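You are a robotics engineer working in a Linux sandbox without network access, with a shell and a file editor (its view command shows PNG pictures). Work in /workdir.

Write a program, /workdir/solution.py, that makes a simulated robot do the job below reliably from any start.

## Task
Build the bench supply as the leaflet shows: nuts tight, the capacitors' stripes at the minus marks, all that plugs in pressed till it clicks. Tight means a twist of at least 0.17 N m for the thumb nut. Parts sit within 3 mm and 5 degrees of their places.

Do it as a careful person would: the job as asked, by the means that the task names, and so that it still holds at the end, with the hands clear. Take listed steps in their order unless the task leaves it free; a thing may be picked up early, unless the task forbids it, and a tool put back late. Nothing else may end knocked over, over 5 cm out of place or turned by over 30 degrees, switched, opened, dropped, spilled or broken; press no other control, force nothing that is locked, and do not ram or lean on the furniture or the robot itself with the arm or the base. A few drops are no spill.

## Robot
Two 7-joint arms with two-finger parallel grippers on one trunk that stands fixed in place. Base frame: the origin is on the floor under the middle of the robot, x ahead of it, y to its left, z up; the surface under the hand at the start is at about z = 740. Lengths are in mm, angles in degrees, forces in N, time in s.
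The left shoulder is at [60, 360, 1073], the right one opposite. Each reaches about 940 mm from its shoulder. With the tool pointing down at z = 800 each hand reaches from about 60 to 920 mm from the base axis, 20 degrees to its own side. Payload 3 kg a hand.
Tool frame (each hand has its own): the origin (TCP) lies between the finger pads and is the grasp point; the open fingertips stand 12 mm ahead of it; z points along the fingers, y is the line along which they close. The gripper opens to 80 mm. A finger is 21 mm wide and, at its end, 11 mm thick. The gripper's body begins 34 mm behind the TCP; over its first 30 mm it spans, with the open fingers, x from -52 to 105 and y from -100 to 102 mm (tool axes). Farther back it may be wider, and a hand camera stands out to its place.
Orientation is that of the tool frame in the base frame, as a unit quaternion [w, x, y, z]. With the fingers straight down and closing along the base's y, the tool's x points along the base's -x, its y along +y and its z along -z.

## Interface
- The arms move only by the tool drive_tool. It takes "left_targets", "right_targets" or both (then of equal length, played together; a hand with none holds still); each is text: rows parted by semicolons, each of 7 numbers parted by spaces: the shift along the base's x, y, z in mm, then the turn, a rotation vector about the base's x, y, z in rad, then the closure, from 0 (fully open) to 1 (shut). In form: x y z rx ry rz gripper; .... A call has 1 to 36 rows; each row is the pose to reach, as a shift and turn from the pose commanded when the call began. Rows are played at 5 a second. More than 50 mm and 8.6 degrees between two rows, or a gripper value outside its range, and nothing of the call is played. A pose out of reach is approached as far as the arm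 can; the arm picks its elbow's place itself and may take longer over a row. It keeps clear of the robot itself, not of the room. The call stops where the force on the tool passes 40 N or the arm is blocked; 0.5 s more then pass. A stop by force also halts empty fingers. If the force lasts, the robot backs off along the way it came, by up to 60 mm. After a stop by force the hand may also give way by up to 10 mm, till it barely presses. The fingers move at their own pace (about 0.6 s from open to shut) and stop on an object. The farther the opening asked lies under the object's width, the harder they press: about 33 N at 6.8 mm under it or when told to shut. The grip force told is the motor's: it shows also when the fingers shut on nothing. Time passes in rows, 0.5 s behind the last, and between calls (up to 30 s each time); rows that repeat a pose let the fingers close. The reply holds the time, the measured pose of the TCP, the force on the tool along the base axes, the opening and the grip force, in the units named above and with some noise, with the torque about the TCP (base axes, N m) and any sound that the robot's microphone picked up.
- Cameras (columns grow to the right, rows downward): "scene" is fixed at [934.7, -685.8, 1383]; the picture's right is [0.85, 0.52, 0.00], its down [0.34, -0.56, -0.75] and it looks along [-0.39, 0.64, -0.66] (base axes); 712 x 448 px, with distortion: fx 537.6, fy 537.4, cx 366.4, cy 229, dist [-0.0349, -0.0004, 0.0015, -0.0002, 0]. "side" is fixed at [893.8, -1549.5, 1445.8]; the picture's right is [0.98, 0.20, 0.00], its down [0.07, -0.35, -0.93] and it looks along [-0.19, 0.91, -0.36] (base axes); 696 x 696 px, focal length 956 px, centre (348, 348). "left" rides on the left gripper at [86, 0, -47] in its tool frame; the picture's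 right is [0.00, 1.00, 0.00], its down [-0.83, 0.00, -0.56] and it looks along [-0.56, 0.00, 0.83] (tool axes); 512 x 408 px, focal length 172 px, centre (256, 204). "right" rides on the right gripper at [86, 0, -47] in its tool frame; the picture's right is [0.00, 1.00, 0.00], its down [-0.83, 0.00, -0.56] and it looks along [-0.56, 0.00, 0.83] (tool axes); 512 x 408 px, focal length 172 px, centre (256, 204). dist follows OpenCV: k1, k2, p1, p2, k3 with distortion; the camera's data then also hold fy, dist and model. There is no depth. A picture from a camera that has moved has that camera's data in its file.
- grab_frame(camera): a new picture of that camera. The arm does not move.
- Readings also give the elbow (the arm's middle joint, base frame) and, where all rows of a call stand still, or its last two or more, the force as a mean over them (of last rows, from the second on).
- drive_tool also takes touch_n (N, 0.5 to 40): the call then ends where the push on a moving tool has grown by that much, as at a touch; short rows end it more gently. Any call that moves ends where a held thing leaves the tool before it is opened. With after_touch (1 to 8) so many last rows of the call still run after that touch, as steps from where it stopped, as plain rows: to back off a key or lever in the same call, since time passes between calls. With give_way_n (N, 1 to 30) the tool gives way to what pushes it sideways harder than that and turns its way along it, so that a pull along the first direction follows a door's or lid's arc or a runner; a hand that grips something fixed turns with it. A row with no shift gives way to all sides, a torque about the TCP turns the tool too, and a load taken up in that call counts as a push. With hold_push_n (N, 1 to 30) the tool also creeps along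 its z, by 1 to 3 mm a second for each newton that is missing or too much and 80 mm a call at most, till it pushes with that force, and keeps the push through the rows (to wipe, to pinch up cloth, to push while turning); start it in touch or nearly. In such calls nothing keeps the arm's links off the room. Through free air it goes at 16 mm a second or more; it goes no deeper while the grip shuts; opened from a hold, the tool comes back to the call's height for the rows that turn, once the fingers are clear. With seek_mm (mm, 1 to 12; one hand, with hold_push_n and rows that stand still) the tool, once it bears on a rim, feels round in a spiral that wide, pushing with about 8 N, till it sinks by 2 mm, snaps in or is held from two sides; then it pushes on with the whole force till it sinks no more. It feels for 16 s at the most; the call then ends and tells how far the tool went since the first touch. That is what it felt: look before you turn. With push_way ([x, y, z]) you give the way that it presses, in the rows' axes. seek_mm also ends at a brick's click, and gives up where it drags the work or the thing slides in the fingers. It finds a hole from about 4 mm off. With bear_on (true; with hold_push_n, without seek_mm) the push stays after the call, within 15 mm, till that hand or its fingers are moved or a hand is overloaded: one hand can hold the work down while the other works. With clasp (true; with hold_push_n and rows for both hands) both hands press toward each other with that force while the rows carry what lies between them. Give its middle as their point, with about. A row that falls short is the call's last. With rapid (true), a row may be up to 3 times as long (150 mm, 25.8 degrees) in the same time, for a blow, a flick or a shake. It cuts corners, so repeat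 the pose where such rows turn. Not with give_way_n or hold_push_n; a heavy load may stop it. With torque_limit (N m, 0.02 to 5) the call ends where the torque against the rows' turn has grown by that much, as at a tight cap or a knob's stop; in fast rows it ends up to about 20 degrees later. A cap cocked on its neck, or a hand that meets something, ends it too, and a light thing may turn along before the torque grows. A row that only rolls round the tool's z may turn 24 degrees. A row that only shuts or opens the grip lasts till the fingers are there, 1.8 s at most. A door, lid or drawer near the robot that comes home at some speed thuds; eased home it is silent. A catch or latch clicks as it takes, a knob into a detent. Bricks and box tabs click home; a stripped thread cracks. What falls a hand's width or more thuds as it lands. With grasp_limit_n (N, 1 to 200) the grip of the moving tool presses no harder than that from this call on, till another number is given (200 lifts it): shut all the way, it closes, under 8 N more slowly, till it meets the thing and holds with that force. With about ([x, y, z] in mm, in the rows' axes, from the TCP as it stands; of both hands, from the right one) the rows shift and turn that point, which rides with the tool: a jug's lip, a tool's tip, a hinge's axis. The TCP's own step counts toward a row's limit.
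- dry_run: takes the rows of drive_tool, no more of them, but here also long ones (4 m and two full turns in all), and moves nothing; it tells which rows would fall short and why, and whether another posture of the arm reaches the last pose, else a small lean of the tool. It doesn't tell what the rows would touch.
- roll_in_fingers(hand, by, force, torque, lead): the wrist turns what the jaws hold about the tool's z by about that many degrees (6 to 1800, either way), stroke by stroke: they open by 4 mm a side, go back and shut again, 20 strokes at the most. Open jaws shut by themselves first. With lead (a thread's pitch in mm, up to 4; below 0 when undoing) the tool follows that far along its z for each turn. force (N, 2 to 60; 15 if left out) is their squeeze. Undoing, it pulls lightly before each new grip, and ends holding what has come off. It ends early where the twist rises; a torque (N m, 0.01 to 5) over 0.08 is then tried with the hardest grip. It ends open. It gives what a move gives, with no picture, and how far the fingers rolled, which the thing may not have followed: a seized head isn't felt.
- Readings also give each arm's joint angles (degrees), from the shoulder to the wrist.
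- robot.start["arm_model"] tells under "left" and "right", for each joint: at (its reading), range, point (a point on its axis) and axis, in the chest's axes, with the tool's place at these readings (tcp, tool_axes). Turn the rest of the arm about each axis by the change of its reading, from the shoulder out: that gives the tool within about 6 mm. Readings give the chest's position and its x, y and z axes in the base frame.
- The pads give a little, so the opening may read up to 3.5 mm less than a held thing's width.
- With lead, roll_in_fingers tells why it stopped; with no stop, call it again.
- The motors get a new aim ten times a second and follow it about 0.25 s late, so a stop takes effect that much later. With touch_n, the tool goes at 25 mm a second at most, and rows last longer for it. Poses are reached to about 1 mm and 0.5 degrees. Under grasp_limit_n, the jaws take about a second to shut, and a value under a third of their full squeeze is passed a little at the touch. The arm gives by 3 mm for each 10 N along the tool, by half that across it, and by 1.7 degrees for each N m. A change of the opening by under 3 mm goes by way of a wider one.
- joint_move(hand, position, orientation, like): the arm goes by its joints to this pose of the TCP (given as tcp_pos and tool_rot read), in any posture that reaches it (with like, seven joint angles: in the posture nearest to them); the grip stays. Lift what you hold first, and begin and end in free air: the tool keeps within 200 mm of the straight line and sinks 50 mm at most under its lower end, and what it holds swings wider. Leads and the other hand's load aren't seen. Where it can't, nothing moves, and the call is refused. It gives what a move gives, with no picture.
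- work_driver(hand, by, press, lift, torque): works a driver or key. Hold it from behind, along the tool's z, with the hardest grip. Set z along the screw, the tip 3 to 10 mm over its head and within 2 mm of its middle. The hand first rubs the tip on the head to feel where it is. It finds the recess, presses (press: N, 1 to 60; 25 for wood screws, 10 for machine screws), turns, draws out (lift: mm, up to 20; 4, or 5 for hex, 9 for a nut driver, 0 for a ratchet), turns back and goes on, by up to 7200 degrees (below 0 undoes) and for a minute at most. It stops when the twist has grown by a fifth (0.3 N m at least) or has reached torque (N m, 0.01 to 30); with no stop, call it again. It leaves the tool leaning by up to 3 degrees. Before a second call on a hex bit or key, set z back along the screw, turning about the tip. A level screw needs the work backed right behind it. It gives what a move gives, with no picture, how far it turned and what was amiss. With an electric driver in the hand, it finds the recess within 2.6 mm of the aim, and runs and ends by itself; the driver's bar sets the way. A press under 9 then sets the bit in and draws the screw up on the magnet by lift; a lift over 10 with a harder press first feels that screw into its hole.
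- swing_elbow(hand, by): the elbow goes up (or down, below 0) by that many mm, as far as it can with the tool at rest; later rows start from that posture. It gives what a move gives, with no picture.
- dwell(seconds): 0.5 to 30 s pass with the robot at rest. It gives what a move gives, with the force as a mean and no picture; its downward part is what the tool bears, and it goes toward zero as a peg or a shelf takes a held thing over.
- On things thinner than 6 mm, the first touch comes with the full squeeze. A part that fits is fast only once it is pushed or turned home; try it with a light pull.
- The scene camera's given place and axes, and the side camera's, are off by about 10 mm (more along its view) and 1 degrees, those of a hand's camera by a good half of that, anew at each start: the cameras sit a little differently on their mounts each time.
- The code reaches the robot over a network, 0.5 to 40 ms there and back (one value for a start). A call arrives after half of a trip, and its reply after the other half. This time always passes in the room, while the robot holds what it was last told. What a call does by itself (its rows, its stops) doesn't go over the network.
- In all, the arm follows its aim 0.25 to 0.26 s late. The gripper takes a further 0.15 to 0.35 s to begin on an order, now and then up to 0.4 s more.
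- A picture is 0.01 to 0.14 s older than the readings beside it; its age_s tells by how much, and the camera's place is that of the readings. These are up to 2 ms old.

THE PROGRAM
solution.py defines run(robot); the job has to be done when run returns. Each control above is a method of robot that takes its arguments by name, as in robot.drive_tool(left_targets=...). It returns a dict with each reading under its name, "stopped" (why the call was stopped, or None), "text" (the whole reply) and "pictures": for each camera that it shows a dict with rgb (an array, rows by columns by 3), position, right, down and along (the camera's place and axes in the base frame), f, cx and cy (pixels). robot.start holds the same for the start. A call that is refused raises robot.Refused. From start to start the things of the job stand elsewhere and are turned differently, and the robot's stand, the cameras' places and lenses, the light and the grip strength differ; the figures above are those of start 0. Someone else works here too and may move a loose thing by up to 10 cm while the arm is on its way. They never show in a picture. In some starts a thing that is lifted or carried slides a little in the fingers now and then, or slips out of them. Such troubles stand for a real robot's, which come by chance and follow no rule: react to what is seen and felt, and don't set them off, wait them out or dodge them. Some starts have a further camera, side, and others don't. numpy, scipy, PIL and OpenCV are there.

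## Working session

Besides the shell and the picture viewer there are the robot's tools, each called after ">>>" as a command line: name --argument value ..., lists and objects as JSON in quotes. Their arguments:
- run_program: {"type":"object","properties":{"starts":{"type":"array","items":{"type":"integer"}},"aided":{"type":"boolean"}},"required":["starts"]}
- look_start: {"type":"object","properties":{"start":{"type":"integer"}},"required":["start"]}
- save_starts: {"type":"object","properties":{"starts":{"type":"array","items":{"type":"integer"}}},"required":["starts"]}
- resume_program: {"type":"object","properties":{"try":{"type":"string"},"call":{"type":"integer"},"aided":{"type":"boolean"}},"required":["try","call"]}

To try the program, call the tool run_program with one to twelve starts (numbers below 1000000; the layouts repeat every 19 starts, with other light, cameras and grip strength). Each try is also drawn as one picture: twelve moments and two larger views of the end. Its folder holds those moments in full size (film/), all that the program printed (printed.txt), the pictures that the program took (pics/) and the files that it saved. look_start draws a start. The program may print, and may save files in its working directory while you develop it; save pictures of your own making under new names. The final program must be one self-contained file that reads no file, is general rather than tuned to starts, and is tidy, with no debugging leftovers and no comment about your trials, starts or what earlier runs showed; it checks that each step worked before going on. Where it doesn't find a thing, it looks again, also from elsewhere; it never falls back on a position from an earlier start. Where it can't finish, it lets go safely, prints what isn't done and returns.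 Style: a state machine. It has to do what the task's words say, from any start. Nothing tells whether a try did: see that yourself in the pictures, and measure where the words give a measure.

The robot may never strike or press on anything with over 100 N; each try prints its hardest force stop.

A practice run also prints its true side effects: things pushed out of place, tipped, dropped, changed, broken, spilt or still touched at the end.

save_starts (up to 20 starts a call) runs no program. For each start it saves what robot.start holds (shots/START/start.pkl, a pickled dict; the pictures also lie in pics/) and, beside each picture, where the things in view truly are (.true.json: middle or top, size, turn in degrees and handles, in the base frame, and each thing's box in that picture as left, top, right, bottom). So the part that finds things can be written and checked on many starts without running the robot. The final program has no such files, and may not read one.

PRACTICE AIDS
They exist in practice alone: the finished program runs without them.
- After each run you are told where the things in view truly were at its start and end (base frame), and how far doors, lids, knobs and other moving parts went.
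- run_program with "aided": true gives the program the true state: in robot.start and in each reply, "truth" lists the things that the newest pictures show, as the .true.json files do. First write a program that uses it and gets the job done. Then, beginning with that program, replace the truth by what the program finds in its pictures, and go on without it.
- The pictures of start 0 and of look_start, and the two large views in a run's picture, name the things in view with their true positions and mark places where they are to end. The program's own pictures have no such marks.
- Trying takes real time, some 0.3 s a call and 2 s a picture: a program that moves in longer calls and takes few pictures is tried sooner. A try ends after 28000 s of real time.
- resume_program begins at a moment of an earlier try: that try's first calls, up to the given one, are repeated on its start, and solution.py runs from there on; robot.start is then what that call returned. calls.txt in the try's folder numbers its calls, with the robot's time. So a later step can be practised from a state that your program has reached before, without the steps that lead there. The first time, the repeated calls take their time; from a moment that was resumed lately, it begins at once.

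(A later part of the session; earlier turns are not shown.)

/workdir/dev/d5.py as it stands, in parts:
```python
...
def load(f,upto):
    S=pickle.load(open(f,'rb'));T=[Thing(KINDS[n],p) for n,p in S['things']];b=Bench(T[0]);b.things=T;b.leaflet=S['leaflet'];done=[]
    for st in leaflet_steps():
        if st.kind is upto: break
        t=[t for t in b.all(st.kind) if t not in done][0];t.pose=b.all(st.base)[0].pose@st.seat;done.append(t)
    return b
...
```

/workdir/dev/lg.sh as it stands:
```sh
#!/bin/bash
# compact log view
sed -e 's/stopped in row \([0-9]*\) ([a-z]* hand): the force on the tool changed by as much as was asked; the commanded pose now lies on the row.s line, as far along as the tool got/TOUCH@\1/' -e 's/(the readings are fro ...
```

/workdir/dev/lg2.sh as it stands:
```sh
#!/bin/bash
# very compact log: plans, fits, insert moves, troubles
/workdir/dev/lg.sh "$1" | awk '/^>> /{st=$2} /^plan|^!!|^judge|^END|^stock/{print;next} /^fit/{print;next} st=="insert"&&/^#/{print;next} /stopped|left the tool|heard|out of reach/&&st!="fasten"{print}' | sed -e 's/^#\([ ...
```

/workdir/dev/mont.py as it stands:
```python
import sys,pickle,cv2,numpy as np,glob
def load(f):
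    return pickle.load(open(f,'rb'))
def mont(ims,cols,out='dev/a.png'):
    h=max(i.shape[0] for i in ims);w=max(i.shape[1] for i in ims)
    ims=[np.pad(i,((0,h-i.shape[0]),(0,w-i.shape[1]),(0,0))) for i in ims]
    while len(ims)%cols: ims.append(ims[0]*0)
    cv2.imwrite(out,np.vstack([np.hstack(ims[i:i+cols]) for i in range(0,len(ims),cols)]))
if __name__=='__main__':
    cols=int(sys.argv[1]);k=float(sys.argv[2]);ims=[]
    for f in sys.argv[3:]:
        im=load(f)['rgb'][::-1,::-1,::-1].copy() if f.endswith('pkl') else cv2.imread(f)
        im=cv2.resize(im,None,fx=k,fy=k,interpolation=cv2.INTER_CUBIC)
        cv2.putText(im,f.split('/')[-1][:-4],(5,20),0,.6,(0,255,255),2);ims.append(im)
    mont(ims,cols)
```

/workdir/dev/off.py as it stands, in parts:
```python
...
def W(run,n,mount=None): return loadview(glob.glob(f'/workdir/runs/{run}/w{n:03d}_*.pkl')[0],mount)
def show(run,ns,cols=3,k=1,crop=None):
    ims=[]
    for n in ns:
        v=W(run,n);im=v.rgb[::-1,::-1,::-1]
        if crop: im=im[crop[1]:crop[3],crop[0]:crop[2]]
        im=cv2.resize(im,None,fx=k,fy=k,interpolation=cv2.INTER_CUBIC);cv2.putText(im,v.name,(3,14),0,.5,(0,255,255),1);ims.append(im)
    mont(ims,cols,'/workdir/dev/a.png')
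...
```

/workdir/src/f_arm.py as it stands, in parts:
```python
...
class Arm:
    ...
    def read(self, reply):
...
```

View /workdir/dev/a.png

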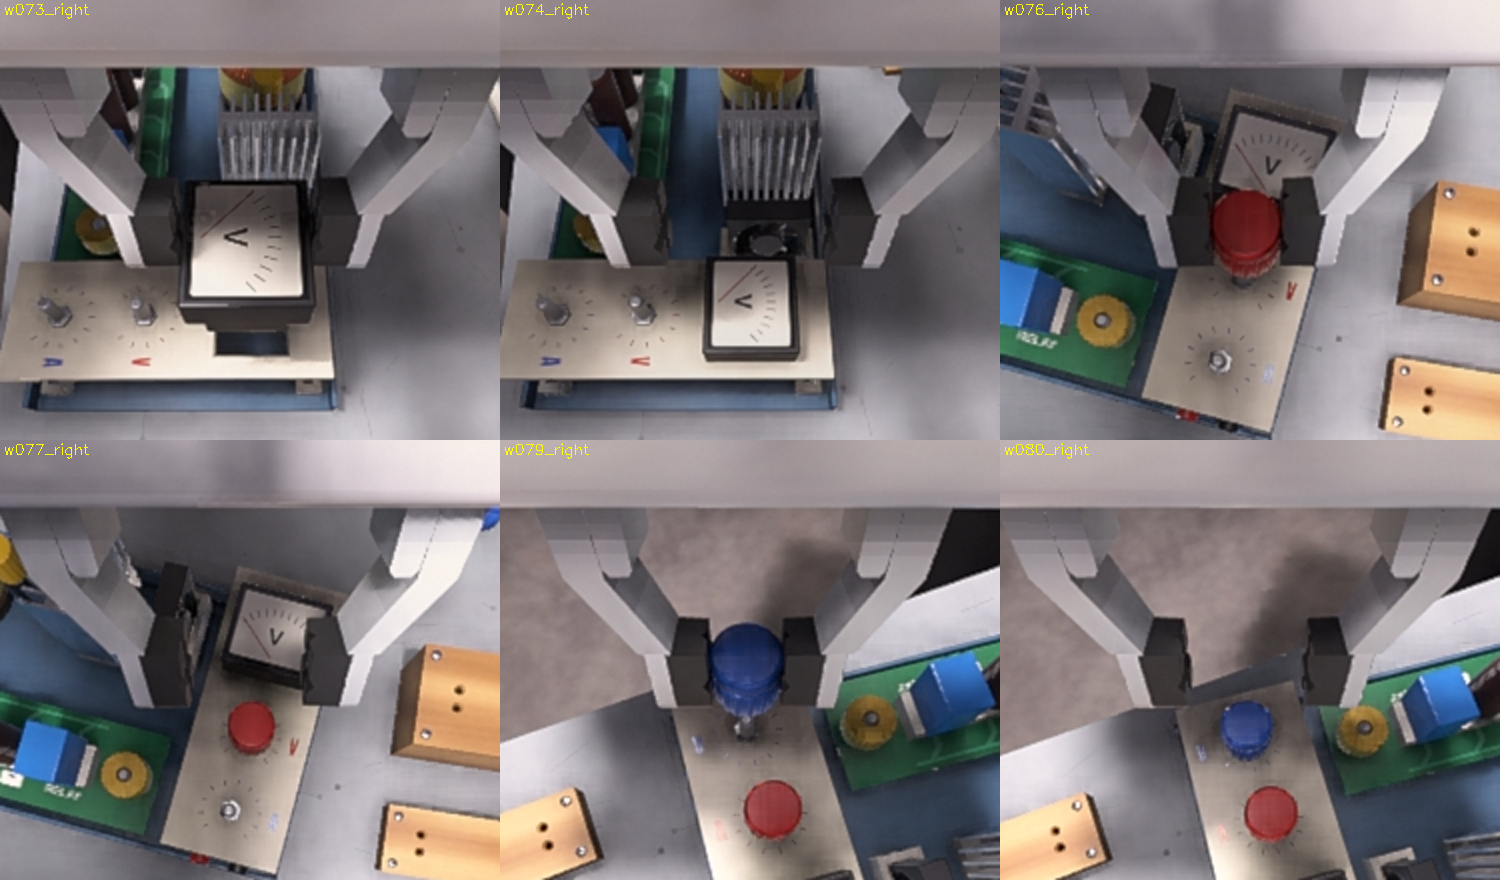

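```bash
cd /workdir && dev/lg2.sh runs/016_start0/log.txt 190 | awk '/plan board/{p=1} p' | grep -v -E '^#[0-9]+ \{t4\} F\[[^]]*\] op [0-9.]+ err' | grep -v '^judge pick' | cut -c1-175 | head -130
```

```text
plan board STACK left score 0.55 ease 0.94/0.62 tip 3.5 w 20 skew 0.0 lean 0 yaw -135->-130 open 32/32 cpu 0 [577.1 187.4 12.0 | yaw -45.1 tilt 0.0]
hold board [0. 0.1 0. ] [0. -0. -0.6] 0.84
hold board [-0.4 0.3 0.4] [0. -0.2 0.5] 0.90
base chassis [0.5 0. 0. ] [0. 0. -0.1] 0.89
#119 {t4} F[-0.5, -0.3, -0.3] op 19.3 TOUCH@4 err [0.2 0.1 17.7] [-0.1 0. 0.1]
#120 {p9} F[-0.7, 0.8, -0.5] op 19.3 err [-0.2 0. 11.5] [-0.1 0. 0.1]
!! TROUBLE insert Trouble(the board did not go in)
hold board [-0.2 0.4 0. ] [-0. -0. 0.1] 0.85
hold board [-0.3 0.6 0.4] [0. -0.1 -0.1] 0.91
base chassis [-0.2 -0.2 0. ] [0. 0. 0.] 0.89
#127 {t4} F[-1.0, 0.3, -1.6] op 19.3 TOUCH@13 err [-0.1 -0.6 0.4] [0. -0. -0.2]
#128 {p9} F[-2.0, 0.7, 8.4] op 19.3 err [0.5 -0.9 0. ] [0.3 -0.1 -0.2]
judge check board [0.3 -1. 0. ] -0.0 0.79
plan clamp disc STACK left score 0.99 ease 1.00/1.00 tip 5 w 17.4 skew 0.0 lean 0 yaw -140->-160 open 29/29 cpu 0 [424.9 28.1 0.0 | yaw -39.6 tilt 0.0]
hold clamp disc [0.4 0.1 0. ] [-0. -0. -0.] 0.95
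hold clamp disc [-0.8 0.1 0.5] [-0. 0.4 0. ] 0.93
base chassis [-0.2 -0. 0. ] [0. 0. 0.] 0.90
#144 {t4} F[-0.2, -0.3, 0.8] op 16.8 TOUCH@19 err [0.4 0.2 -0.3] [-0.1 0.1 0.1]
#145 {p9} F[-3.0, 2.0, 9.1] op 16.8 err [0.5 0.2 -0.4] [-0.1 0.1 0.1]
judge check clamp disc [0.8 0.1 0. ] 0.0 0.74
plan thumb nut SCREW left score 0.99 ease 1.00/1.00 tip 9.5 w 24 skew 0.0 lean 0 yaw -160->-130 open 36/36 cpu 2 [492.0 85.5 0.0 | yaw -39.6 tilt 0.0]
hold thumb nut [0.6 0.2 0. ] [-0. 0. -0.] 0.59
hold thumb nut [4.5 -0.1 -3. ] [-0. 4. -0.] 0.65
base chassis [0.4 -0.2 0. ] [0. 0. -0.1] 0.86
#161 {t4} F[0.2, -0.7, -0.9] op 22.6 TOUCH@9 err [-0.2 -0.4 5.8] [-0.3 -0. 0.1]
#162 {p9} F[-4.5, 0.9, 10.1] op 22.6 err [-0.2 -0.4 5.8] [-0.3 -0. 0.1]
judge check thumb nut [0. -0.3 0. ] 0.0 0.92
plan thumb nut SCREW left score 0.98 ease 1.00/1.00 tip 9.5 w 24 skew 0.0 lean 0 yaw 20->-40 open 36/36 cpu 0 [432.0 131.8 0.0 | yaw -39.6 tilt 0.0]
hold thumb nut [-0.2 -0.1 0. ] [0. 0. 0.] 0.75
hold thumb nut [1.8 -0.1 -0.9] [0. 3.3 -0. ] 0.76
base chassis [-0.1 -0.1 0. ] [0. 0. 0.2] 0.89
#214 {t4} F[0.6, 0.2, -0.5] op 23.1 TOUCH@9 err [0.2 0.1 5.6] [0.4 0.1 0.1]
#215 {p9} F[-3.6, 3.0, 9.4] op 23.1 err [0.2 0. 5.6] [0.1 0.3 0.1]
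judge check thumb nut [0. 1.6 0. ] 0.0 0.86
plan thumb nut SCREW left score 0.97 ease 1.00/1.00 tip 9.5 w 24 skew 0.0 lean 0 yaw -20->-39 open 36/36 cpu 0 [405.6 181.4 0.0 | yaw -39.6 tilt 0.0]
hold thumb nut [-0.2 -0.2 0. ] [0. -0. 0.] 0.65
hold thumb nut [1.8 -0.3 -0.9] [0. 3.4 0. ] 0.79
base chassis [1.2 0. 0. ] [0. 0. 0.3] 0.85
#267 {t4} F[0.8, 0.3, -0.9] op 22.3 TOUCH@4 err [0.6 -0.1 15.4] [-0.2 0.3 0.3]
#268 {p9} F[-0.8, 4.4, 0.2] op 22.3 err [0.4 -0.1 8.2] [-0.2 0.3 0.2]
judge check thumb nut [-0. 0.3 0. ] 0.0 0.84
plan capacitor PLUG right score 0.90 ease 1.00/1.00 tip 15 w 21.8 skew 0.0 lean 10 yaw 75->81 open 34/34 cpu 2 [770.0 -324.2 11.0 | yaw -45.0 tilt 0.0]
hold capacitor [0.7 0.5 0. ] [-0. 0. -0.] 0.55
hold capacitor [-0.3 0.6 -0.9] [-0. -2.9 -0.3] 0.79
base chassis [-1.1 -0.5 0. ] [0. 0. -0.] 0.84
base board [0.3 -0.7 0. ] [0. 0. -0.1] 0.91
#325 {t4} F[1.1, 0.7, -1.2] op 20.5 TOUCH@5 err [-0.6 -0. 4.7] [-0. 0.2 -0.2]
#326 {p9} F[-1.7, -1.3, 8.2] op 20.5 err [-0.5 0.9 3.3] [0.1 0.2 -0.2]
#327 {p14} F[0.1, 0.3, 7.5] op 20.5 heard: snap err [-0.4 0.4 0.1] [0.2 0. -0.2]
judge check capacitor [0.1 0.7 0. ] 0.0 0.66
plan capacitor PLUG right score 0.97 ease 1.00/1.00 tip 15 w 21.8 skew 0.0 lean 0 yaw 145->151 open 34/34 cpu 0 [731.7 -286.0 11.0 | yaw -45.0 tilt 0.0]
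hold capacitor [-0.1 -0.1 0. ] [-0. 0. -0.] 0.75
hold capacitor [-0.1 -0.1 0.1] [-0. 0.1 -0. ] 0.75
base chassis [0.7 0.3 0. ] [0. 0. 0.] 0.90
base board [0.1 0. 0. ] [0. 0. -0.] 0.94
#343 {t4} F[-0.4, 1.8, -0.7] op 21.0 TOUCH@6 err [0.3 0.1 5.1] [-0.3 0.1 -0.4]
#344 {p9} F[-3.1, -0.9, 9.0] op 21.0 err [-0. 0.9 3.6] [-0.3 0.1 -0.4]
#345 {p14} F[-4.1, -2.2, 10.8] op 21.0 err [0.2 0.7 2.8] [-0.4 0.1 -0.4]
#346 {p20} F[-6.0, -3.7, 16.2] op 21.0 heard: snap err [0.1 0.9 0. ] [-0.4 -0. -0.4]
judge check capacitor [0.4 0.8 0. ] 0.0 0.55
plan relay PLUG right score 0.71 ease 0.76/1.00 tip 5 w 25.6 skew 0.0 lean 0 yaw 135->141 open 38/38 cpu 0 [749.9 -191.1 32.0 | yaw -44.9 tilt 0.0]
hold relay [0.4 -0. 0. ] [-0. 0. 0.] 0.96
hold relay [-0.2 0. -0.1] [0. 0. -0.1] 0.96
base chassis [-0.3 -0.3 0. ] [0. 0. -0.1] 0.88
base board [0.1 -0. 0. ] [0. 0. 0.] 0.89
#362 {t4} F[1.4, 0.8, -0.8] op 25.3 TOUCH@6 err [0.3 0.8 4.5] [-0. -0.3 0.1]
#363 {p9} F[-2.5, -2.2, 9.5] op 25.3 err [0.3 0.8 3.1] [-0. -0.3 0.1]
#364 {p14} F[-0.7, -1.8, 7.7] op 25.3 heard: snap err [0.1 0.7 0.1] [-0. -0.3 0.1]
judge check relay [-0. 0.9 0. ] 0.7 0.46
plan rectifier PLUG right score 0.98 ease 1.00/1.00 tip 3 w 21.4 skew 0.0 lean 0 yaw 135->141 open 33/33 cpu 0 [693.6 -247.3 11.0 | yaw -45.0 tilt 0.0]
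hold rectifier [0.3 0. 0. ] [-0. -0. 0.] 0.57
hold rectifier [-0.9 -0. 0.7] [-0. 1.2 0. ] 0.90
base chassis [0.1 0.1 0. ] [0. 0. 0.2] 0.91
base board [0.1 -0.1 0. ] [0. 0. -0.1] 0.88
#380 {t4} F[-0.2, 0.0, 0.6] op 20.8 TOUCH@7 err [-0.8 0.6 1. ] [-0.1 0.2 0.1]
#381 {p9} F[-5.5, 0.0, 6.8] op 20.8 heard: snap err [-1.4 0.1 0.1] [-0. 0.5 0.3]
judge check rectifier [0. 0. 0.] 0.0 0.00
plan fuse carrier PLUG right score 0.91 ease 1.00/1.00 tip 2.5 w 16.4 skew 0.0 lean -10 yaw 100->96 open 28/28 cpu 1 [786.1 -226.8 32.0 | yaw -39.6 tilt 0.0]
hold fuse carrier [0.6 0.4 0. ] [0. 0. 0.] 0.91
hold fuse carrier [-0.2 0.4 -0.4] [0. -0.1 -0.1] 0.91
base chassis [-0.3 -0.1 0. ] [0. 0. -0.] 0.90
#397 {t4} F[-0.5, 0.0, -0.3] op 15.4 TOUCH@13 err [-0.2 0.1 10.2] [-0.1 -0.1 -0.3]
#398 {p9} F[-2.6, -3.4, 7.7] op 15.4 err [-0.4 0.2 8.7] [-0.2 -0.1 -0.3]
#399 {p14} F[-2.4, -3.0, 6.7] op 15.4 err [-0.2 0.4 4.3] [-0.2 -0.1 -0.3]
#400 {p20} F[-5.4, -5.0, 12.5] op 15.4 heard: snap err [-0.2 0.1 -0.4] [-0.2 -0.1 -0.3]
judge check fuse carrier [0.3 0.2 0. ] 0.0 0.57
plan heat sink PLUG right score 0.97 ease 1.00/1.00 tip 24 w 49.8 skew 0.0 lean 0 yaw 135->141 open 62/62 cpu 0 [823.5 -264.5 32.0 | yaw -44.9 tilt 0.0]
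hold heat sink [-0.4 0.2 0. ] [0. -0. 0.] 0.92
hold heat sink [0.2 0.2 0.2] [-0. -0.3 0.3] 0.97
base chassis [0.5 -0.2 0. ] [0. 0. -0.] 0.87
#416 {t4} F[1.2, -1.1, -2.7] op 50.1 heard: snap / TOUCH@8 err [0.3 0.1 0.4] [0. -0.1 0.1]
judge check heat sink [-0.2 0.1 0. ] 0.2 0.80
plan fan PLUG right score 0.86 ease 1.00/1.00 tip 24 w 41 skew 0.0 lean -17 yaw 146->141 open 53/53 cpu 0 [873.0 -285.4 0.0 | yaw -33.8 tilt 0.0]
hold fan [0.3 -0.2 0. ] [0. -0. -0.] 0.80
hold fan [-1.1 -0.1 0.3] [0. -0.3 0.1] 0.81
base chassis [-0.3 -0. 0. ] [0. 0. -0.1] 0.98
#432 {t4} F[-0.1, 0.8, -0.4] op 40.3 TOUCH@5 err [0.1 0.7 11.9] [0.3 0.2 0.3]
#433 {p9} F[-1.7, 1.1, -0.3] op 40.3 err [0. 0.3 3.9] [0.1 -0.2 0.4]
#434 {p14} F[-4.6, -2.7, 13.3] op 40.3 err [0.1 0.8 -0.1] [0.2 -0.4 0.3]
#435 {p20} F[-6.2, -2.4, 19.7] op 40.3 err [0.1 1. -0.1] [0.3 -0.5 0.4]
judge check fan [0.5 0.5 0. ] -1.9 0.85
plan panel PLUG right score 0.86 ease 1.00/1.00 tip 34 w 19 skew 0.0 lean -17 yaw 223->141 open 31/31 cpu 0 [705.3 59.9 0.0 | yaw 43.2 tilt 0.0]
hold panel [0.4 -0. 0. ] [0. -0. -0.1] 0.83
hold panel [-0.1 -0. -0.3] [-0. 0. 0.] 0.79
base chassis [0.5 -0.1 0. ] [0. 0. -0.] 0.93
#451 {t4} F[0.1, 1.0, 1.1] op 17.9 TOUCH@8 err [-0.5 -0.2 1.1] [0. 0. -0.]
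#452 {p9} F[-0.2, -0.3, 5.5] op 17.9 heard: snap err [-0.2 0.1 0.5] [-0.1 0. -0. ]
judge check panel [-0.6 0.4 0. ] 0.1 0.63
plan meter PLUG right score 0.46 ease 0.77/1.00 tip 22 w 42.7 skew 0.0 lean 17 yaw 40->51 open 55/55 cpu 1 [858.5 -168.0 0.0 | yaw -49.6 tilt 0.0]
hold meter [-0.4 0.2 0. ] [-0. -0. 0.] 0.65
hold meter [0.3 0.2 0.1] [-0. 0.3 -0.5] 0.66
base chassis [-1.1 -0.1 0. ] [0. 0. 0.4] 0.77
base panel [-0.2 -1.2 0. ] [0. 0. -0.4] 0.84
#468 {t4} F[-0.1, -0.5, -1.1] op 42.8 heard: snap, pop / TOUCH@11 err [0.2 0.2 1.1] [-0.1 -0.1 0.2]
#469 {p9} F[-1.3, 1.1, 10.4] op 42.8 err [0.7 0.4 0.2] [-0.1 -0.1 0.2]
#470 {p14} F[-1.5, -0.8, 14.2] op 42.8 err [0.7 0.4 0.2] [-0.2 -0.2 0.1]
#471 {p20} F[-3.8, -1.6, 18.9] op 42.8 err [0.8 0.5 0.2] [-0.1 -0.1 0.1]
!! TROUBLE insert Trouble(the meter did not go in)
hold meter [0.9 0.2 0. ] [-0. -0. 0.] 0.65
hold meter [-1.2 0.5 0.7] [-0. -0.1 -0.5] 0.71
base chassis [0.3 0.1 0. ] [0. 0. -0.3] 0.23
!! TROUBLE carry Trouble(the chassis is no longer where it was)
hold meter [-0.5 -0. 0. ] [-0. -0. -0.] 0.55
hold meter [-0.7 0.4 0.7] [0. -0.8 0.1] 0.64
base chassis [0.2 0.1 0. ] [0. 0. -0.] 0.22
!! TROUBLE carry Trouble(the chassis is no longer where it was)
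hold meter [-0.2 0.5 0. ] [0. -0. -0.] 0.56
hold meter [-1. 0.3 0.9] [0. -0.4 -0.4] 0.64
base chassis [0.9 0.9 0. ] [0. 0. -0.1] 0.24
!! TROUBLE carry Trouble(the chassis is no longer where it was)
```

```bash
cd /workdir && export OMP_NUM_THREADS=1 && grep -n -A36 '>> carry meter' runs/016_start0/log.txt | cut -c1-230 | sed -n 1,32p; python3 -c "
exec(open('dev/off.py').read())
show('016_start0',[72,73,74,75],2,1.4)
"
```

```text
820:>> carry meter
821-   #463 t=830 drive r n=12 last=[-146.7, 85.1, 68.5]  -> 712.4 -83.4 113.6 F[-0.2, 0.0, 0.1] M[0.06, 0.0, 0.0] op 42.8 g 33 
822-   look w071_right
823-fit check_hold meter [-0.4  0.2  0. ] [-0. -0.  0.] 0.65
824-fit check_hold meter [0.3 0.2 0.1] [-0.   0.3 -0.5] 0.66
825-fit check_base chassis [-1.1 -0.1  0. ] [0.  0.  0.4] 0.77
826-fit check_base panel [-0.2 -1.2  0. ] [ 0.   0.  -0.4] 0.84
827->> insert meter
828-   #465 t=832 drive r n=5 last=[-1.6, 1.0, -16.4] {'touch_n': 4} -> 710.2 -82.0 96.7 F[-0.4, -0.4, 0.3] M[-0.01, 0.0, 0.01] op 42.8 g 33 
829-      err [-0.6 -0.2 23.5] [-0.1 -0.1  0.2]
830-   #466 t=833 drive r n=3 last=[0.6, -0.4, -3.5] {'touch_n': 4} -> 711.1 -83.1 94.0 F[0.6, 0.7, 0.5] M[0.01, 0.03, 0.01] op 42.8 g 33 
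831-      err [ 0.5 -0.3 20.8] [ 0.1  0.2 -0.4]
832-   #467 t=834 drive r n=3 last=[-0.3, 0.7, -3.3] {'touch_n': 4} -> 711.0 -81.5 90.9 F[-0.6, -0.1, 0.1] M[0.02, 0.04, 0.0] op 42.8 g 33 
833-      err [-0.3  0.7 17.7] [-0.1 -0.1  0.2]
834-   #468 t=837 drive r n=13 last=[-0.2, -0.9, -21.7] {'touch_n': 4} -> 711.1 -82.3 74.3 F[-0.1, -0.5, -1.1] M[0.01, 0.0, -0.02] op 42.8 g 33 heard: snap, pop / stopped in row 11 (right hand): the force on the tool changed by as
835-      err [0.2 0.2 1.1] [-0.1 -0.1  0.2]
836-   #469 t=838 drive r n=2 last=[0.0, 0.0, 0.0] {'hold_push_n': 9, 'push_way': [0, 0, -1]} -> 711.6 -82.4 73.4 F[-1.3, 1.1, 10.4] M[-0.06, 0.26, -0.04] op 42.8 g 33 
837-      err [0.7 0.4 0.2] [-0.1 -0.1  0.2]
838-   #470 t=838 drive r n=2 last=[0.0, 0.0, 0.0] {'hold_push_n': 14, 'push_way': [0, 0, -1]} -> 711.6 -82.4 73.4 F[-1.5, -0.8, 14.2] M[-0.08, 0.29, -0.04] op 42.8 g 33 
839-      err [0.7 0.4 0.2] [-0.2 -0.2  0.1]
840-   #471 t=840 drive r n=2 last=[0.0, 0.0, 0.0] {'hold_push_n': 20, 'push_way': [0, 0, -1]} -> 711.7 -82.4 73.4 F[-3.8, -1.6, 18.9] M[-0.09, 0.35, 0.0] op 42.8 g 33 
841-      err [0.8 0.5 0.2] [-0.1 -0.1  0.1]
842-!! TROUBLE insert Trouble('the meter did not go in')
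843->> recover meter
844-   #472 t=842 drive r n=9 last=[0.0, 0.0, 20.8]  -> 710.5 -82.5 82.9 F[-0.6, 0.4, -1.1] M[0.02, -0.04, 0.03] op 42.8 g 33 
845:>> carry meter
846-   #473 t=843 drive r n=5 last=[0.3, 0.1, 31.3]  -> 711.0 -82.7 114.0 F[0.6, 0.2, -0.7] M[0.01, -0.02, 0.04] op 42.8 g 33 
847-   look w072_right
848-fit check_hold meter [0.9 0.2 0. ] [-0. -0.  0.] 0.65
849-fit check_hold meter [-1.2  0.5  0.7] [-0.  -0.1 -0.5] 0.71
850-fit check_base chassis [0.3 0.1 0. ] [ 0.   0.  -0.3] 0.23
851-!! TROUBLE carry Trouble('the chassis is no longer where it was')
```

View /workdir/dev/a.png

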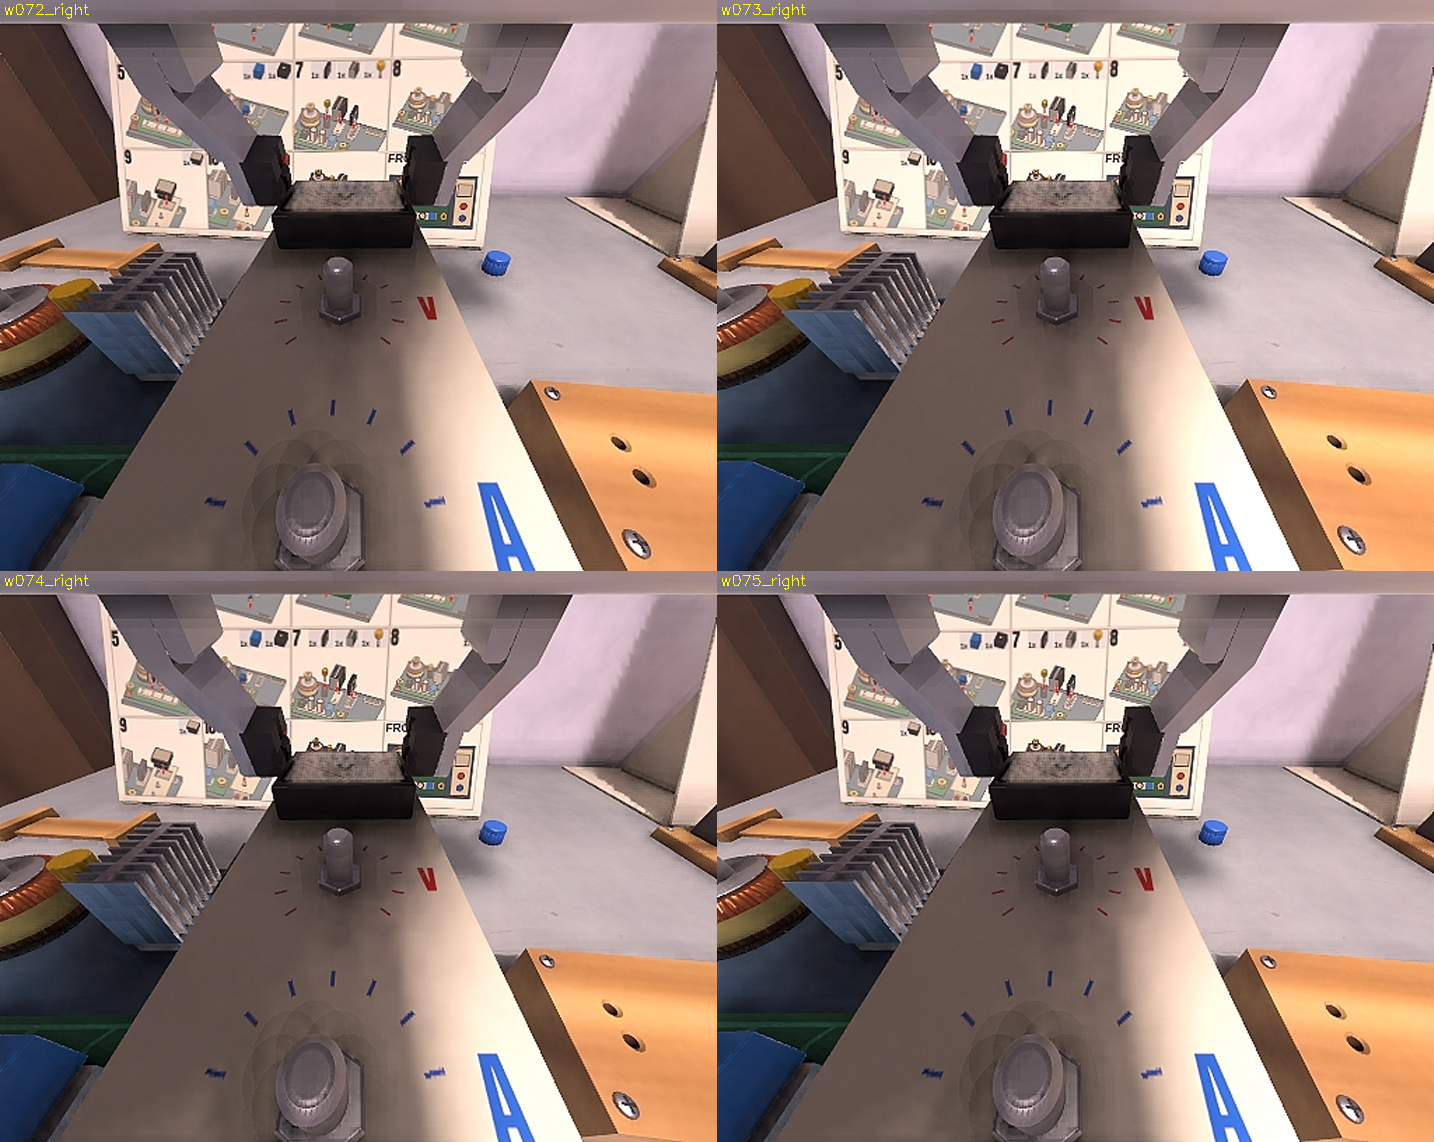

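```bash
cd /workdir && for s in 1 4; do echo "== $s"; dev/lg.sh runs/016_start$s/log.txt | grep -B4 -A3 'left the tool' | cut -c1-240; done; echo; dev/lg2.sh runs/016_start1/log.txt | grep -E '^plan|^!!' | cut -c1-150
```

```text
== 1
#77 t=142 l n=3 [-0.7, -0.1, -4.5] {touch_n: 5} -> 481.5 187.9 14.2 F[0.6, -0.2, 0.3] op 26.0 g 0 
#78 t=143 l n=2 [0.0, 0.0, 0.0] {grasp_limit_n: 200} -> 481.5 187.8 14.2 F[-0.7, -0.6, -0.4] op 12.5 g 43 
#79 t=145 l n=4 [0.0, 0.0, 8.0] -> 481.1 187.6 22.4 F[-0.7, 0.8, 0.4] op 12.5 g 43 
>> carry spacer
#80 t=147 l n=19 [120.7, -310.5, 58.8] -> 484.5 180.7 108.4 F[0.7, -0.8, -0.4] op 0.0 g 33 stopped in row 7 (left hand): the held thing left the tool
!! TROUBLE carry Trouble(the arm was stopped on its way)
>> recover spacer
#81 t=148 l n=2 [0.0, 0.0, 0.0] -> 484.1 181.0 108.7 F[1.0, 1.2, 0.2] op 26.1 g 0 
--
#146 t=248 l n=2 [0.6, 0.6, -3.8] {touch_n: 5} -> 365.3 108.0 31.7 F[-1.2, -0.2, 0.0] op 69.8 g 0 
#147 t=250 l n=2 [0.0, 0.0, 0.0] {grasp_limit_n: 200} -> 365.1 107.9 31.8 F[0.7, -0.1, -1.1] op 57.5 g 43 
#148 t=251 l n=4 [0.0, 0.0, 8.0] -> 365.8 107.3 39.6 F[0.4, 0.3, -4.1] op 57.5 g 44 
>> carry transformer
#149 t=253 l n=12 [189.9, -73.1, 86.2] -> 471.9 66.5 112.2 F[0.4, 0.1, -0.9] op 0.1 g 29 stopped in row 9 (left hand): the held thing left the tool
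!! TROUBLE carry Trouble(the arm was stopped on its way)
>> recover transformer
#150 t=255 l n=2 [0.0, 0.0, 0.0] -> 470.5 66.9 112.2 F[0.4, 0.5, 0.2] op 70.2 g 0 
--
#277 t=481 l n=2 [0.2, 0.2, -3.6] {touch_n: 5} -> 488.5 67.7 21.9 F[0.4, 0.0, 0.1] op 36.1 g 0 
#278 t=482 l n=2 [0.0, 0.0, 0.0] {grasp_limit_n: 200} -> 488.5 67.8 21.8 F[-0.4, 0.4, 0.1] op 22.5 g 43 
#279 t=483 l n=4 [0.0, 0.0, 8.0] -> 488.4 68.0 30.4 F[0.3, -0.4, -0.7] op 22.5 g 42 
>> carry thumb nut
#280 t=485 l n=13 [114.6, -190.8, 58.4] -> 509.2 31.7 107.6 F[1.0, -1.7, -0.7] op 0.1 g 32 stopped in row 7 (left hand): the held thing left the tool
!! TROUBLE carry Trouble(the arm was stopped on its way)
>> recover thumb nut
#281 t=487 l n=2 [0.0, 0.0, 0.0] -> 508.3 32.9 107.5 F[0.2, -0.5, -0.1] op 35.9 g 0 
== 4
#418 t=764 r n=3 [-0.4, 1.9, -3.6] {touch_n: 5} -> 786.7 -226.8 46.9 F[-1.2, 0.1, 0.0] op 29.0 g 0 
#419 t=765 r n=2 [0.0, 0.0, 0.0] {grasp_limit_n: 200} -> 786.7 -226.8 46.9 F[0.9, -0.4, 0.4] op 15.5 g 36 
#420 t=768 r n=10 [0.0, 0.0, 35.0] -> 787.1 -226.9 81.7 F[-0.9, 0.4, 0.8] op 15.5 g 36 
>> carry fuse carrier
#421 t=771 r n=15 [-169.8, 212.5, 28.2] -> 616.7 -13.3 128.6 F[0.6, -0.6, -1.9] op 0.0 g 28 heard: thud / stopped in row 15 (right hand): the held thing left the tool
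!! TROUBLE carry Trouble(the arm was stopped on its way)
>> recover fuse carrier
#422 t=772 r n=2 [0.0, 0.0, 0.0] -> 616.5 -13.8 129.3 F[0.1, 0.2, 0.3] op 27.9 g 0 

plan spacer STACK left score 0.99 ease 1.00/1.00 tip 3 w 14 skew 0.0 lean 0 yaw -101->-116 open 26/26 cpu 1 [538.2 110.1 0.0 | yaw -41.4 tilt 0.0]
!! TROUBLE insert Trouble(the spacer did not go in)
!! TROUBLE insert Trouble(the spacer did not go in)
plan spacer STACK left score 0.97 ease 1.00/1.00 tip 3 w 14 skew 0.0 lean 0 yaw -151->-207 open 26/26 cpu 1 [482.1 187.8 0.0 | yaw -41.4 tilt 0.0]
!! TROUBLE carry Trouble(the arm was stopped on its way)
plan spacer STACK left score 0.97 ease 1.00/1.00 tip 3 w 14 skew 0.0 lean 0 yaw -122->-177 open 26/26 cpu 0 [484.6 187.2 0.0 | yaw -41.5 tilt 0.0]
plan transformer STACK left score 0.03 ease 1.00/0.14 tip 19.5 w 58.4 skew 0.0 lean 0 yaw -231->-251 open 70/70 cpu 1 [364.1 107.5 0.0 | yaw -41.4 til
!! TROUBLE pick Trouble(something is in the way to the transformer)
plan transformer STACK left score 0.03 ease 1.00/0.14 tip 19.5 w 58.4 skew 0.0 lean 0 yaw -41->-41 open 70/70 cpu 1 [364.8 107.1 0.0 | yaw -41.4 tilt 
!! TROUBLE carry Trouble(the arm was stopped on its way)
plan transformer STACK left score 0.03 ease 1.00/0.14 tip 19.5 w 58.4 skew 0.0 lean 0 yaw -41->-41 open 70/70 cpu 1 [365.0 112.8 0.0 | yaw -41.5 tilt 
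plan board STACK left score 0.97 ease 1.00/1.00 tip 3.5 w 20 skew 0.0 lean 0 yaw 45->49 open 32/32 cpu 0 [576.5 187.2 12.0 | yaw -44.9 tilt 0.0]
plan clamp disc STACK left score 0.99 ease 1.00/1.00 tip 5 w 17.4 skew 0.0 lean 0 yaw 39->19 open 29/29 cpu 0 [427.1 24.6 0.0 | yaw -41.4 tilt 0.0]
plan thumb nut SCREW left score 0.99 ease 1.00/1.00 tip 9.5 w 24 skew 0.0 lean 0 yaw 29->48 open 36/36 cpu 2 [442.9 90.4 0.0 | yaw -41.4 tilt 0.0]
plan thumb nut SCREW left score 0.98 ease 1.00/1.00 tip 9.5 w 24 skew 0.0 lean 0 yaw -11->-41 open 36/36 cpu 1 [488.2 68.2 0.0 | yaw -41.4 tilt 0.0]
!! TROUBLE carry Trouble(the arm was stopped on its way)
plan thumb nut SCREW left score 0.97 ease 1.00/1.00 tip 9.5 w 24 skew 0.0 lean 0 yaw -41->-41 open 36/36 cpu 10 [408.0 181.9 0.0 | yaw -41.4 tilt 0.0]
!! TROUBLE choose Trouble(there is no way to take the thumb nut)
plan thumb nut SCREW left score 0.23 ease 0.51/1.00 tip 9.5 w 24 skew 0.0 lean -31 yaw -201->-146 open 36/36 cpu 25 [672.6 -238.6 0.0 | yaw -41.4 tilt
!! TROUBLE pick Trouble(the thumb nut is no longer where it was)
plan thumb nut SCREW left score 0.99 ease 1.00/1.00 tip 9.5 w 24 skew 0.0 lean 0 yaw -111->-131 open 36/36 cpu 1 [503.6 106.3 0.0 | yaw -41.4 tilt 0.0
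!! TROUBLE fasten Trouble(the nut is not on its stud)
!! TROUBLE search Trouble(the thumb nut is not to be found)
!! TROUBLE choose Trouble(there is no way to take the thumb nut)
!! TROUBLE choose Trouble(there is no way to take the thumb nut)
!! TROUBLE choose Trouble(there is no way to take the thumb nut)
```

```bash
cd /workdir && dev/lg.sh runs/016_start1/log.txt | awk '/#280 /{p=1} p' | grep -E '^stock|^!!|^plan' | sed -e 's/(supply[^)]*)//' | grep -o -E '^!!.*|thumb nut, \[[^]]*\]|missing.*|^plan.*' | cut -c1-170; dev/lg.sh runs/016_start1/log.txt | grep -B14 -A3 'TROUBLE fasten' | cut -c1-200;  dev/lg.sh runs/016_start1/log.txt | grep -B6 -A1 'in the way' | cut -c1-200
```

```text
!! TROUBLE carry Trouble(the arm was stopped on its way)
thumb nut, [408.0 181.9 0.0 | yaw -41.4 tilt 0.0]
thumb nut, [672.6 -238.6 0.0 | yaw -41.4 tilt 0.0]
missing [] cpu 3 call 300
plan thumb nut SCREW left score 0.97 ease 1.00/1.00 tip 9.5 w 24 skew 0.0 lean 0 yaw -41->-41 open 36/36 cpu 10 [408.0 181.9 0.0 | yaw -41.4 tilt 0.0]
!! TROUBLE choose Trouble(there is no way to take the thumb nut)
thumb nut, [672.6 -238.6 0.0 | yaw -41.4 tilt 0.0]
missing [] cpu 1 call 376
plan thumb nut SCREW left score 0.23 ease 0.51/1.00 tip 9.5 w 24 skew 0.0 lean -31 yaw -201->-146 open 36/36 cpu 25 [672.6 -238.6 0.0 | yaw -41.4 tilt 0.0]
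!! TROUBLE pick Trouble(the thumb nut is no longer where it was)
thumb nut, [503.6 106.3 0.0 | yaw -41.4 tilt 0.0]
missing [] cpu 3 call 398
plan thumb nut SCREW left score 0.99 ease 1.00/1.00 tip 9.5 w 24 skew 0.0 lean 0 yaw -111->-131 open 36/36 cpu 1 [503.6 106.3 0.0 | yaw -41.4 tilt 0.0]
!! TROUBLE fasten Trouble(the nut is not on its stud)
!! TROUBLE search Trouble(the thumb nut is not to be found)
thumb nut, [778.3 -320.0 0.0 | yaw -41.7 tilt 0.0]
missing [] cpu 3 call 477
!! TROUBLE choose Trouble(there is no way to take the thumb nut)
thumb nut, [778.3 -320.0 0.0 | yaw -41.7 tilt 0.0]
missing [] cpu 2 call 496
!! TROUBLE choose Trouble(there is no way to take the thumb nut)
thumb nut, [778.3 -320.0 0.0 | yaw -41.7 tilt 0.0]
missing [] cpu 2 call 515
!! TROUBLE choose Trouble(there is no way to take the thumb nut)
>> insert thumb nut
#407 t=791 l n=5 [-0.9, -0.9, -17.6] {touch_n: 4} -> 556.0 32.5 97.2 F[0.5, 0.3, -0.3] op 20.9 g 43 err [ 0.1 -0.4 24.3] [ 0. 0.1 -0.2]
#408 t=792 l n=3 [0.3, 0.4, -3.3] {touch_n: 4} -> 556.1 33.3 94.5 F[-0.2, -0.1, -1.2] op 20.9 g 43 err [-0.5 0. 21.6] [ 0. 0. -0.2]
#409 t=793 l n=3 [0.2, -0.4, -3.1] {touch_n: 4} -> 555.9 32.6 91.2 F[-1.4, 0.2, -1.3] op 20.9 g 43 err [-0. -0.5 18.3] [0. 0.1 0.2]
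#410 t=796 l n=14 [0.4, 0.3, -22.3] {touch_n: 4} -> 556.8 33.0 71.7 F[-0.3, 0.0, 0.5] op 20.9 g 43 TOUCH@14 err [ 0.2 0.5 -1.2] [-0.1 -0.1 -0.2]
#411 t=797 l n=2 [0.0, 0.0, 0.0] {hold_push_n: 9} -> 556.8 32.8 71.4 F[-4.3, 3.8, 9.5] op 20.9 g 42 err [ 0.3 0.3 -1.5] [-0.2 -0.1 -0.2]
>> fasten thumb nut
#412 t=799 l n=2 [0.0, 0.0, 0.0] -> 556.7 32.8 71.4 F[-0.3, 0.0, 0.6] op 33.0 g 0 
#413 t=802 l n=11 [0.2, 0.0, 3.6] {rapid: True} -> 557.3 31.8 71.0 F[-0.6, 0.2, -0.7] op 33.0 g 0 
#414 t=804 l n=2 [0.0, 0.0, 0.0] {grasp_limit_n: 12} -> 556.7 32.2 70.6 F[-2.1, 1.2, 0.2] op 22.8 g 8 
#415 t=807 l n=13 [-0.0, 0.0, -0.8] {torque_limit: 0.1} -> 557.2 32.7 70.2 F[-2.3, 2.1, -0.4] op 21.7 g 10 
#416 t=808 l n=2 [0.0, 0.0, 0.0] -> 557.3 31.7 70.4 F[-0.6, -0.5, 0.3] op 32.9 g 0 
#417 t=812 l n=15 [-0.4, 1.1, 4.6] {rapid: True} -> 557.6 33.7 75.1 F[0.3, 0.0, 0.1] op 32.9 g 0 
#418 t=814 l n=2 [0.0, 0.0, 0.0] {grasp_limit_n: 12} -> 557.4 33.7 75.1 F[0.7, -0.3, -0.3] op 13.2 g 12 
!! TROUBLE fasten Trouble(the nut is not on its stud)
>> recover thumb nut
#419 t=816 l n=2 [0.0, 0.0, 0.0] -> 557.3 33.7 75.2 F[0.9, 0.4, -0.1] op 36.1 g 0 
#420 t=818 l n=7 [0.0, 0.0, 40.0] -> 556.2 33.7 114.9 F[0.7, -0.1, 0.1] op 36.1 g 0 
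#117 dry_run {} every row is in reach
plan transformer STACK left score 0.03 ease 1.00/0.14 tip 19.5 w 58.4 skew 0.0 lean 0 yaw -231->-251 open 70/70 cpu 1 [364.1 107.5 0.0 | yaw -41.4 tilt 0.0]
>> pick transformer
#118 t=208 l n=13 [-236.2, 231.1, 17.5] -> 363.9 108.0 76.4 F[0.5, -0.7, 0.3] op 70.6 g 0 
judge pick transformer [0.8 0.2 0. ] 0.0 0.75
#120 t=210 l n=8 [0.9, -0.9, -40.9] {touch_n: 5} -> 364.3 106.6 39.1 F[0.1, 0.4, -0.2] op 70.6 g 0 
!! TROUBLE pick Trouble(something is in the way to the transformer)
>> recover transformer
```

View /workdir/runs/016_start4/film.png

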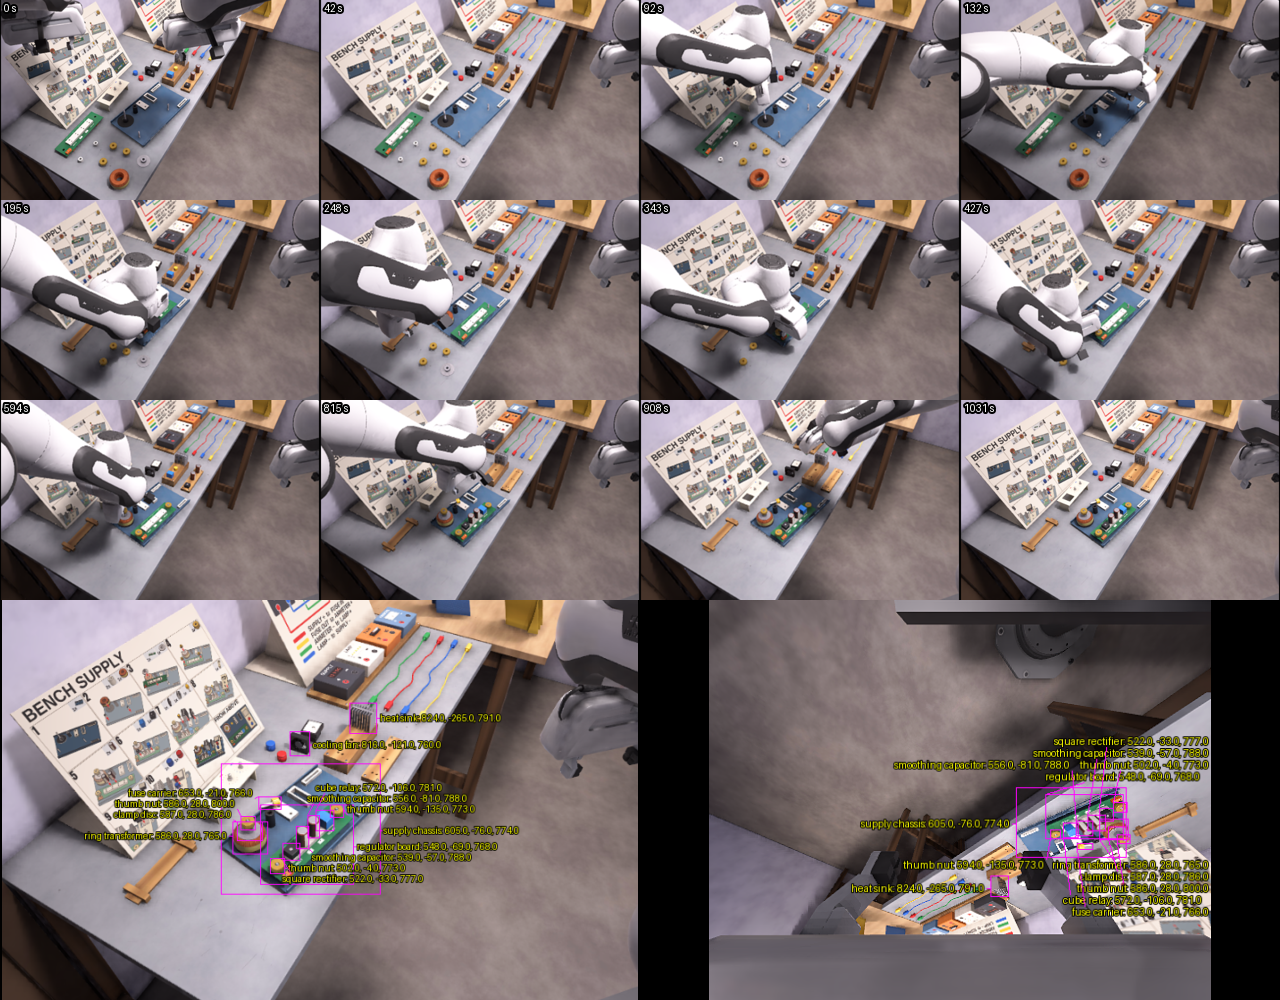

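```bash
cd /workdir && ls dev/*.png | head -50; ls runs; grep -n -A3 '>> carry fan\|>> pick fan\|>> check fan' runs/016_start0/log.txt runs/016_start8/log.txt | grep look; grep -n -i 'fan' runs/016_start8/calls.txt | head -3; python3 - <<'EOF'
import json,glob
f=sorted(glob.glob('shots/0/pics/*scene*.true.json'))
d=json.load(open(f[0]))
L=d if isinstance(d,list) else d.get('things',d)
for t in L: print({k:v for k,v in t.items() if k!='box'})
EOF
```

```text
dev/a.png
dev/b.png
dev/m1.png
dev/m2.png
002_start1
003_start0
004_start0
004_start1
004_start2
005_start10
005_start13
005_start15
005_start17
005_start18
005_start3
005_start4
005_start7
005_start8
006_start8
007_start1
007_start15
008_start1
009_start1
010_start1
011_start1
012_start1
013_start1
014_start0
014_start2
014_start5
014_start8
015_start0
015_start1
015_start4
015_start8
016_start0
016_start1
016_start4
016_start8
runs/016_start0/log.txt-738-   look w064_right
runs/016_start0/log.txt-746-   look w065_right
runs/016_start0/log.txt-770-   look w066_right
runs/016_start8/log.txt-722-   look w063_right
runs/016_start8/log.txt-730-   look w064_right
runs/016_start8/log.txt-747-   look w065_right
runs/016_start8/log.txt-753-   look w066_right
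runs/016_start8/log.txt-761-   look w067_right
runs/016_start8/log.txt-785-   look w068_right
{'name': 'supply chassis', 'centre': [610.0, -46.0, 774.0], 'size': [270.0, 160.0, 69.0], 'yaw': -40.0, 'tilt': 0, 'foot_top_z': [740.0, 809.0]}
{'name': 'ring transformer', 'centre': [381.0, 87.0, 755.0], 'size': [58.0, 58.0, 30.0], 'yaw': -45.0, 'tilt': 0, 'foot_top_z': [740.0, 770.0]}
{'name': 'clamp disc', 'centre': [424.0, 28.0, 746.0], 'size': [44.0, 44.0, 12.0], 'yaw': -45.0, 'tilt': 0, 'foot_top_z': [740.0, 752.0]}
{'name': 'board spacer', 'centre': [454.0, 171.0, 747.0], 'size': [14.0, 14.0, 14.0], 'yaw': -76.0, 'tilt': 0, 'foot_top_z': [740.0, 754.0]}
{'name': 'board spacer', 'centre': [534.0, 127.0, 747.0], 'size': [14.0, 14.0, 14.0], 'yaw': -34.0, 'tilt': 0, 'foot_top_z': [740.0, 754.0]}
{'name': 'regulator board', 'centre': [576.0, 187.0, 757.0], 'size': [186.0, 56.0, 11.0], 'yaw': -45.0, 'tilt': 0, 'foot_top_z': [752.0, 763.0]}
{'name': 'cooling fan', 'centre': [872.0, -286.0, 760.0], 'size': [12.0, 41.0, 41.0], 'yaw': -34.0, 'tilt': 0, 'foot_top_z': [740.0, 781.0]}
{'name': 'thumb nut', 'centre': [405.0, 182.0, 748.0], 'size': [24.0, 24.0, 16.0], 'yaw': -55.0, 'tilt': 0, 'foot_top_z': [740.0, 756.0]}
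{'name': 'thumb nut', 'centre': [431.0, 132.0, 748.0], 'size': [24.0, 24.0, 16.0], 'yaw': -25.0, 'tilt': 0, 'foot_top_z': [740.0, 756.0]}
{'name': 'thumb nut', 'centre': [492.0, 86.0, 748.0], 'size': [24.0, 24.0, 16.0], 'yaw': -31.0, 'tilt': 0, 'foot_top_z': [740.0, 756.0]}
{'name': 'smoothing capacitor', 'centre': [732.0, -286.0, 765.0], 'size': [22.0, 22.0, 42.0], 'yaw': -45.0, 'tilt': 0, 'foot_top_z': [744.0, 786.0]}
{'name': 'smoothing capacitor', 'centre': [770.0, -325.0, 765.0], 'size': [22.0, 22.0, 42.0], 'yaw': -45.0, 'tilt': 0, 'foot_top_z': [744.0, 786.0]}
{'name': 'square rectifier', 'centre': [694.0, -248.0, 755.0], 'size': [20.0, 22.0, 20.0], 'yaw': -45.0, 'tilt': 0, 'foot_top_z': [744.0, 765.0]}
{'name': 'cube relay', 'centre': [750.0, -192.0, 780.0], 'size': [20.0, 26.0, 28.0], 'yaw': -45.0, 'tilt': 0, 'foot_top_z': [765.0, 794.0]}
{'name': 'fuse carrier', 'centre': [786.0, -228.0, 765.0], 'size': [17.0, 17.0, 40.0], 'yaw': -45.0, 'tilt': 0, 'foot_top_z': [745.0, 785.0]}
{'name': 'heat sink', 'centre': [824.0, -265.0, 791.0], 'size': [30.0, 50.0, 52.0], 'yaw': -45.0, 'tilt': 0, 'foot_top_z': [765.0, 817.0]}
```

```bash
cd /workdir && export OMP_NUM_THREADS=1 && python3 - <<'EOF'
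exec(open('dev/off.py').read())
ims=[]
for run,n,c in (('016_start0',64,(186,130,326,270)),('016_start0',65,(176,90,336,250)),('016_start0',66,(186,130,326,270)),('016_start8',63,(186,130,326,270)),('016_start8',66,(186,130,326,270)),('016_start8',68,(186,130,326,270))):
    v=W(run,n);im=v.rgb[::-1,::-1,::-1][c[1]:c[3],c[0]:c[2]].astype(np.float32)
    im=(255*(im/255)**0.6).astype(np.uint8)
    im=cv2.resize(im,(460,460),interpolation=cv2.INTER_CUBIC);cv2.putText(im,v.name,(3,14),0,.5,(0,255,255),1);ims.append(im)
mont(ims,3,'/workdir/dev/a.png')
EOF
ls runs/003_start0 runs/002_start1 | head -40
```

```text
runs/002_start1:
pics

runs/003_start0:
calls.txt
film
film.png
leaf_160_140.pkl
leaf_160_220.pkl
leaf_160_70.pkl
leaf_265_140.pkl
leaf_265_220.pkl
leaf_265_70.pkl
leaf_370_140.pkl
leaf_370_220.pkl
leaf_370_70.pkl
leaf_55_140.pkl
leaf_55_220.pkl
leaf_55_70.pkl
pics
printed.txt
solution.py
```

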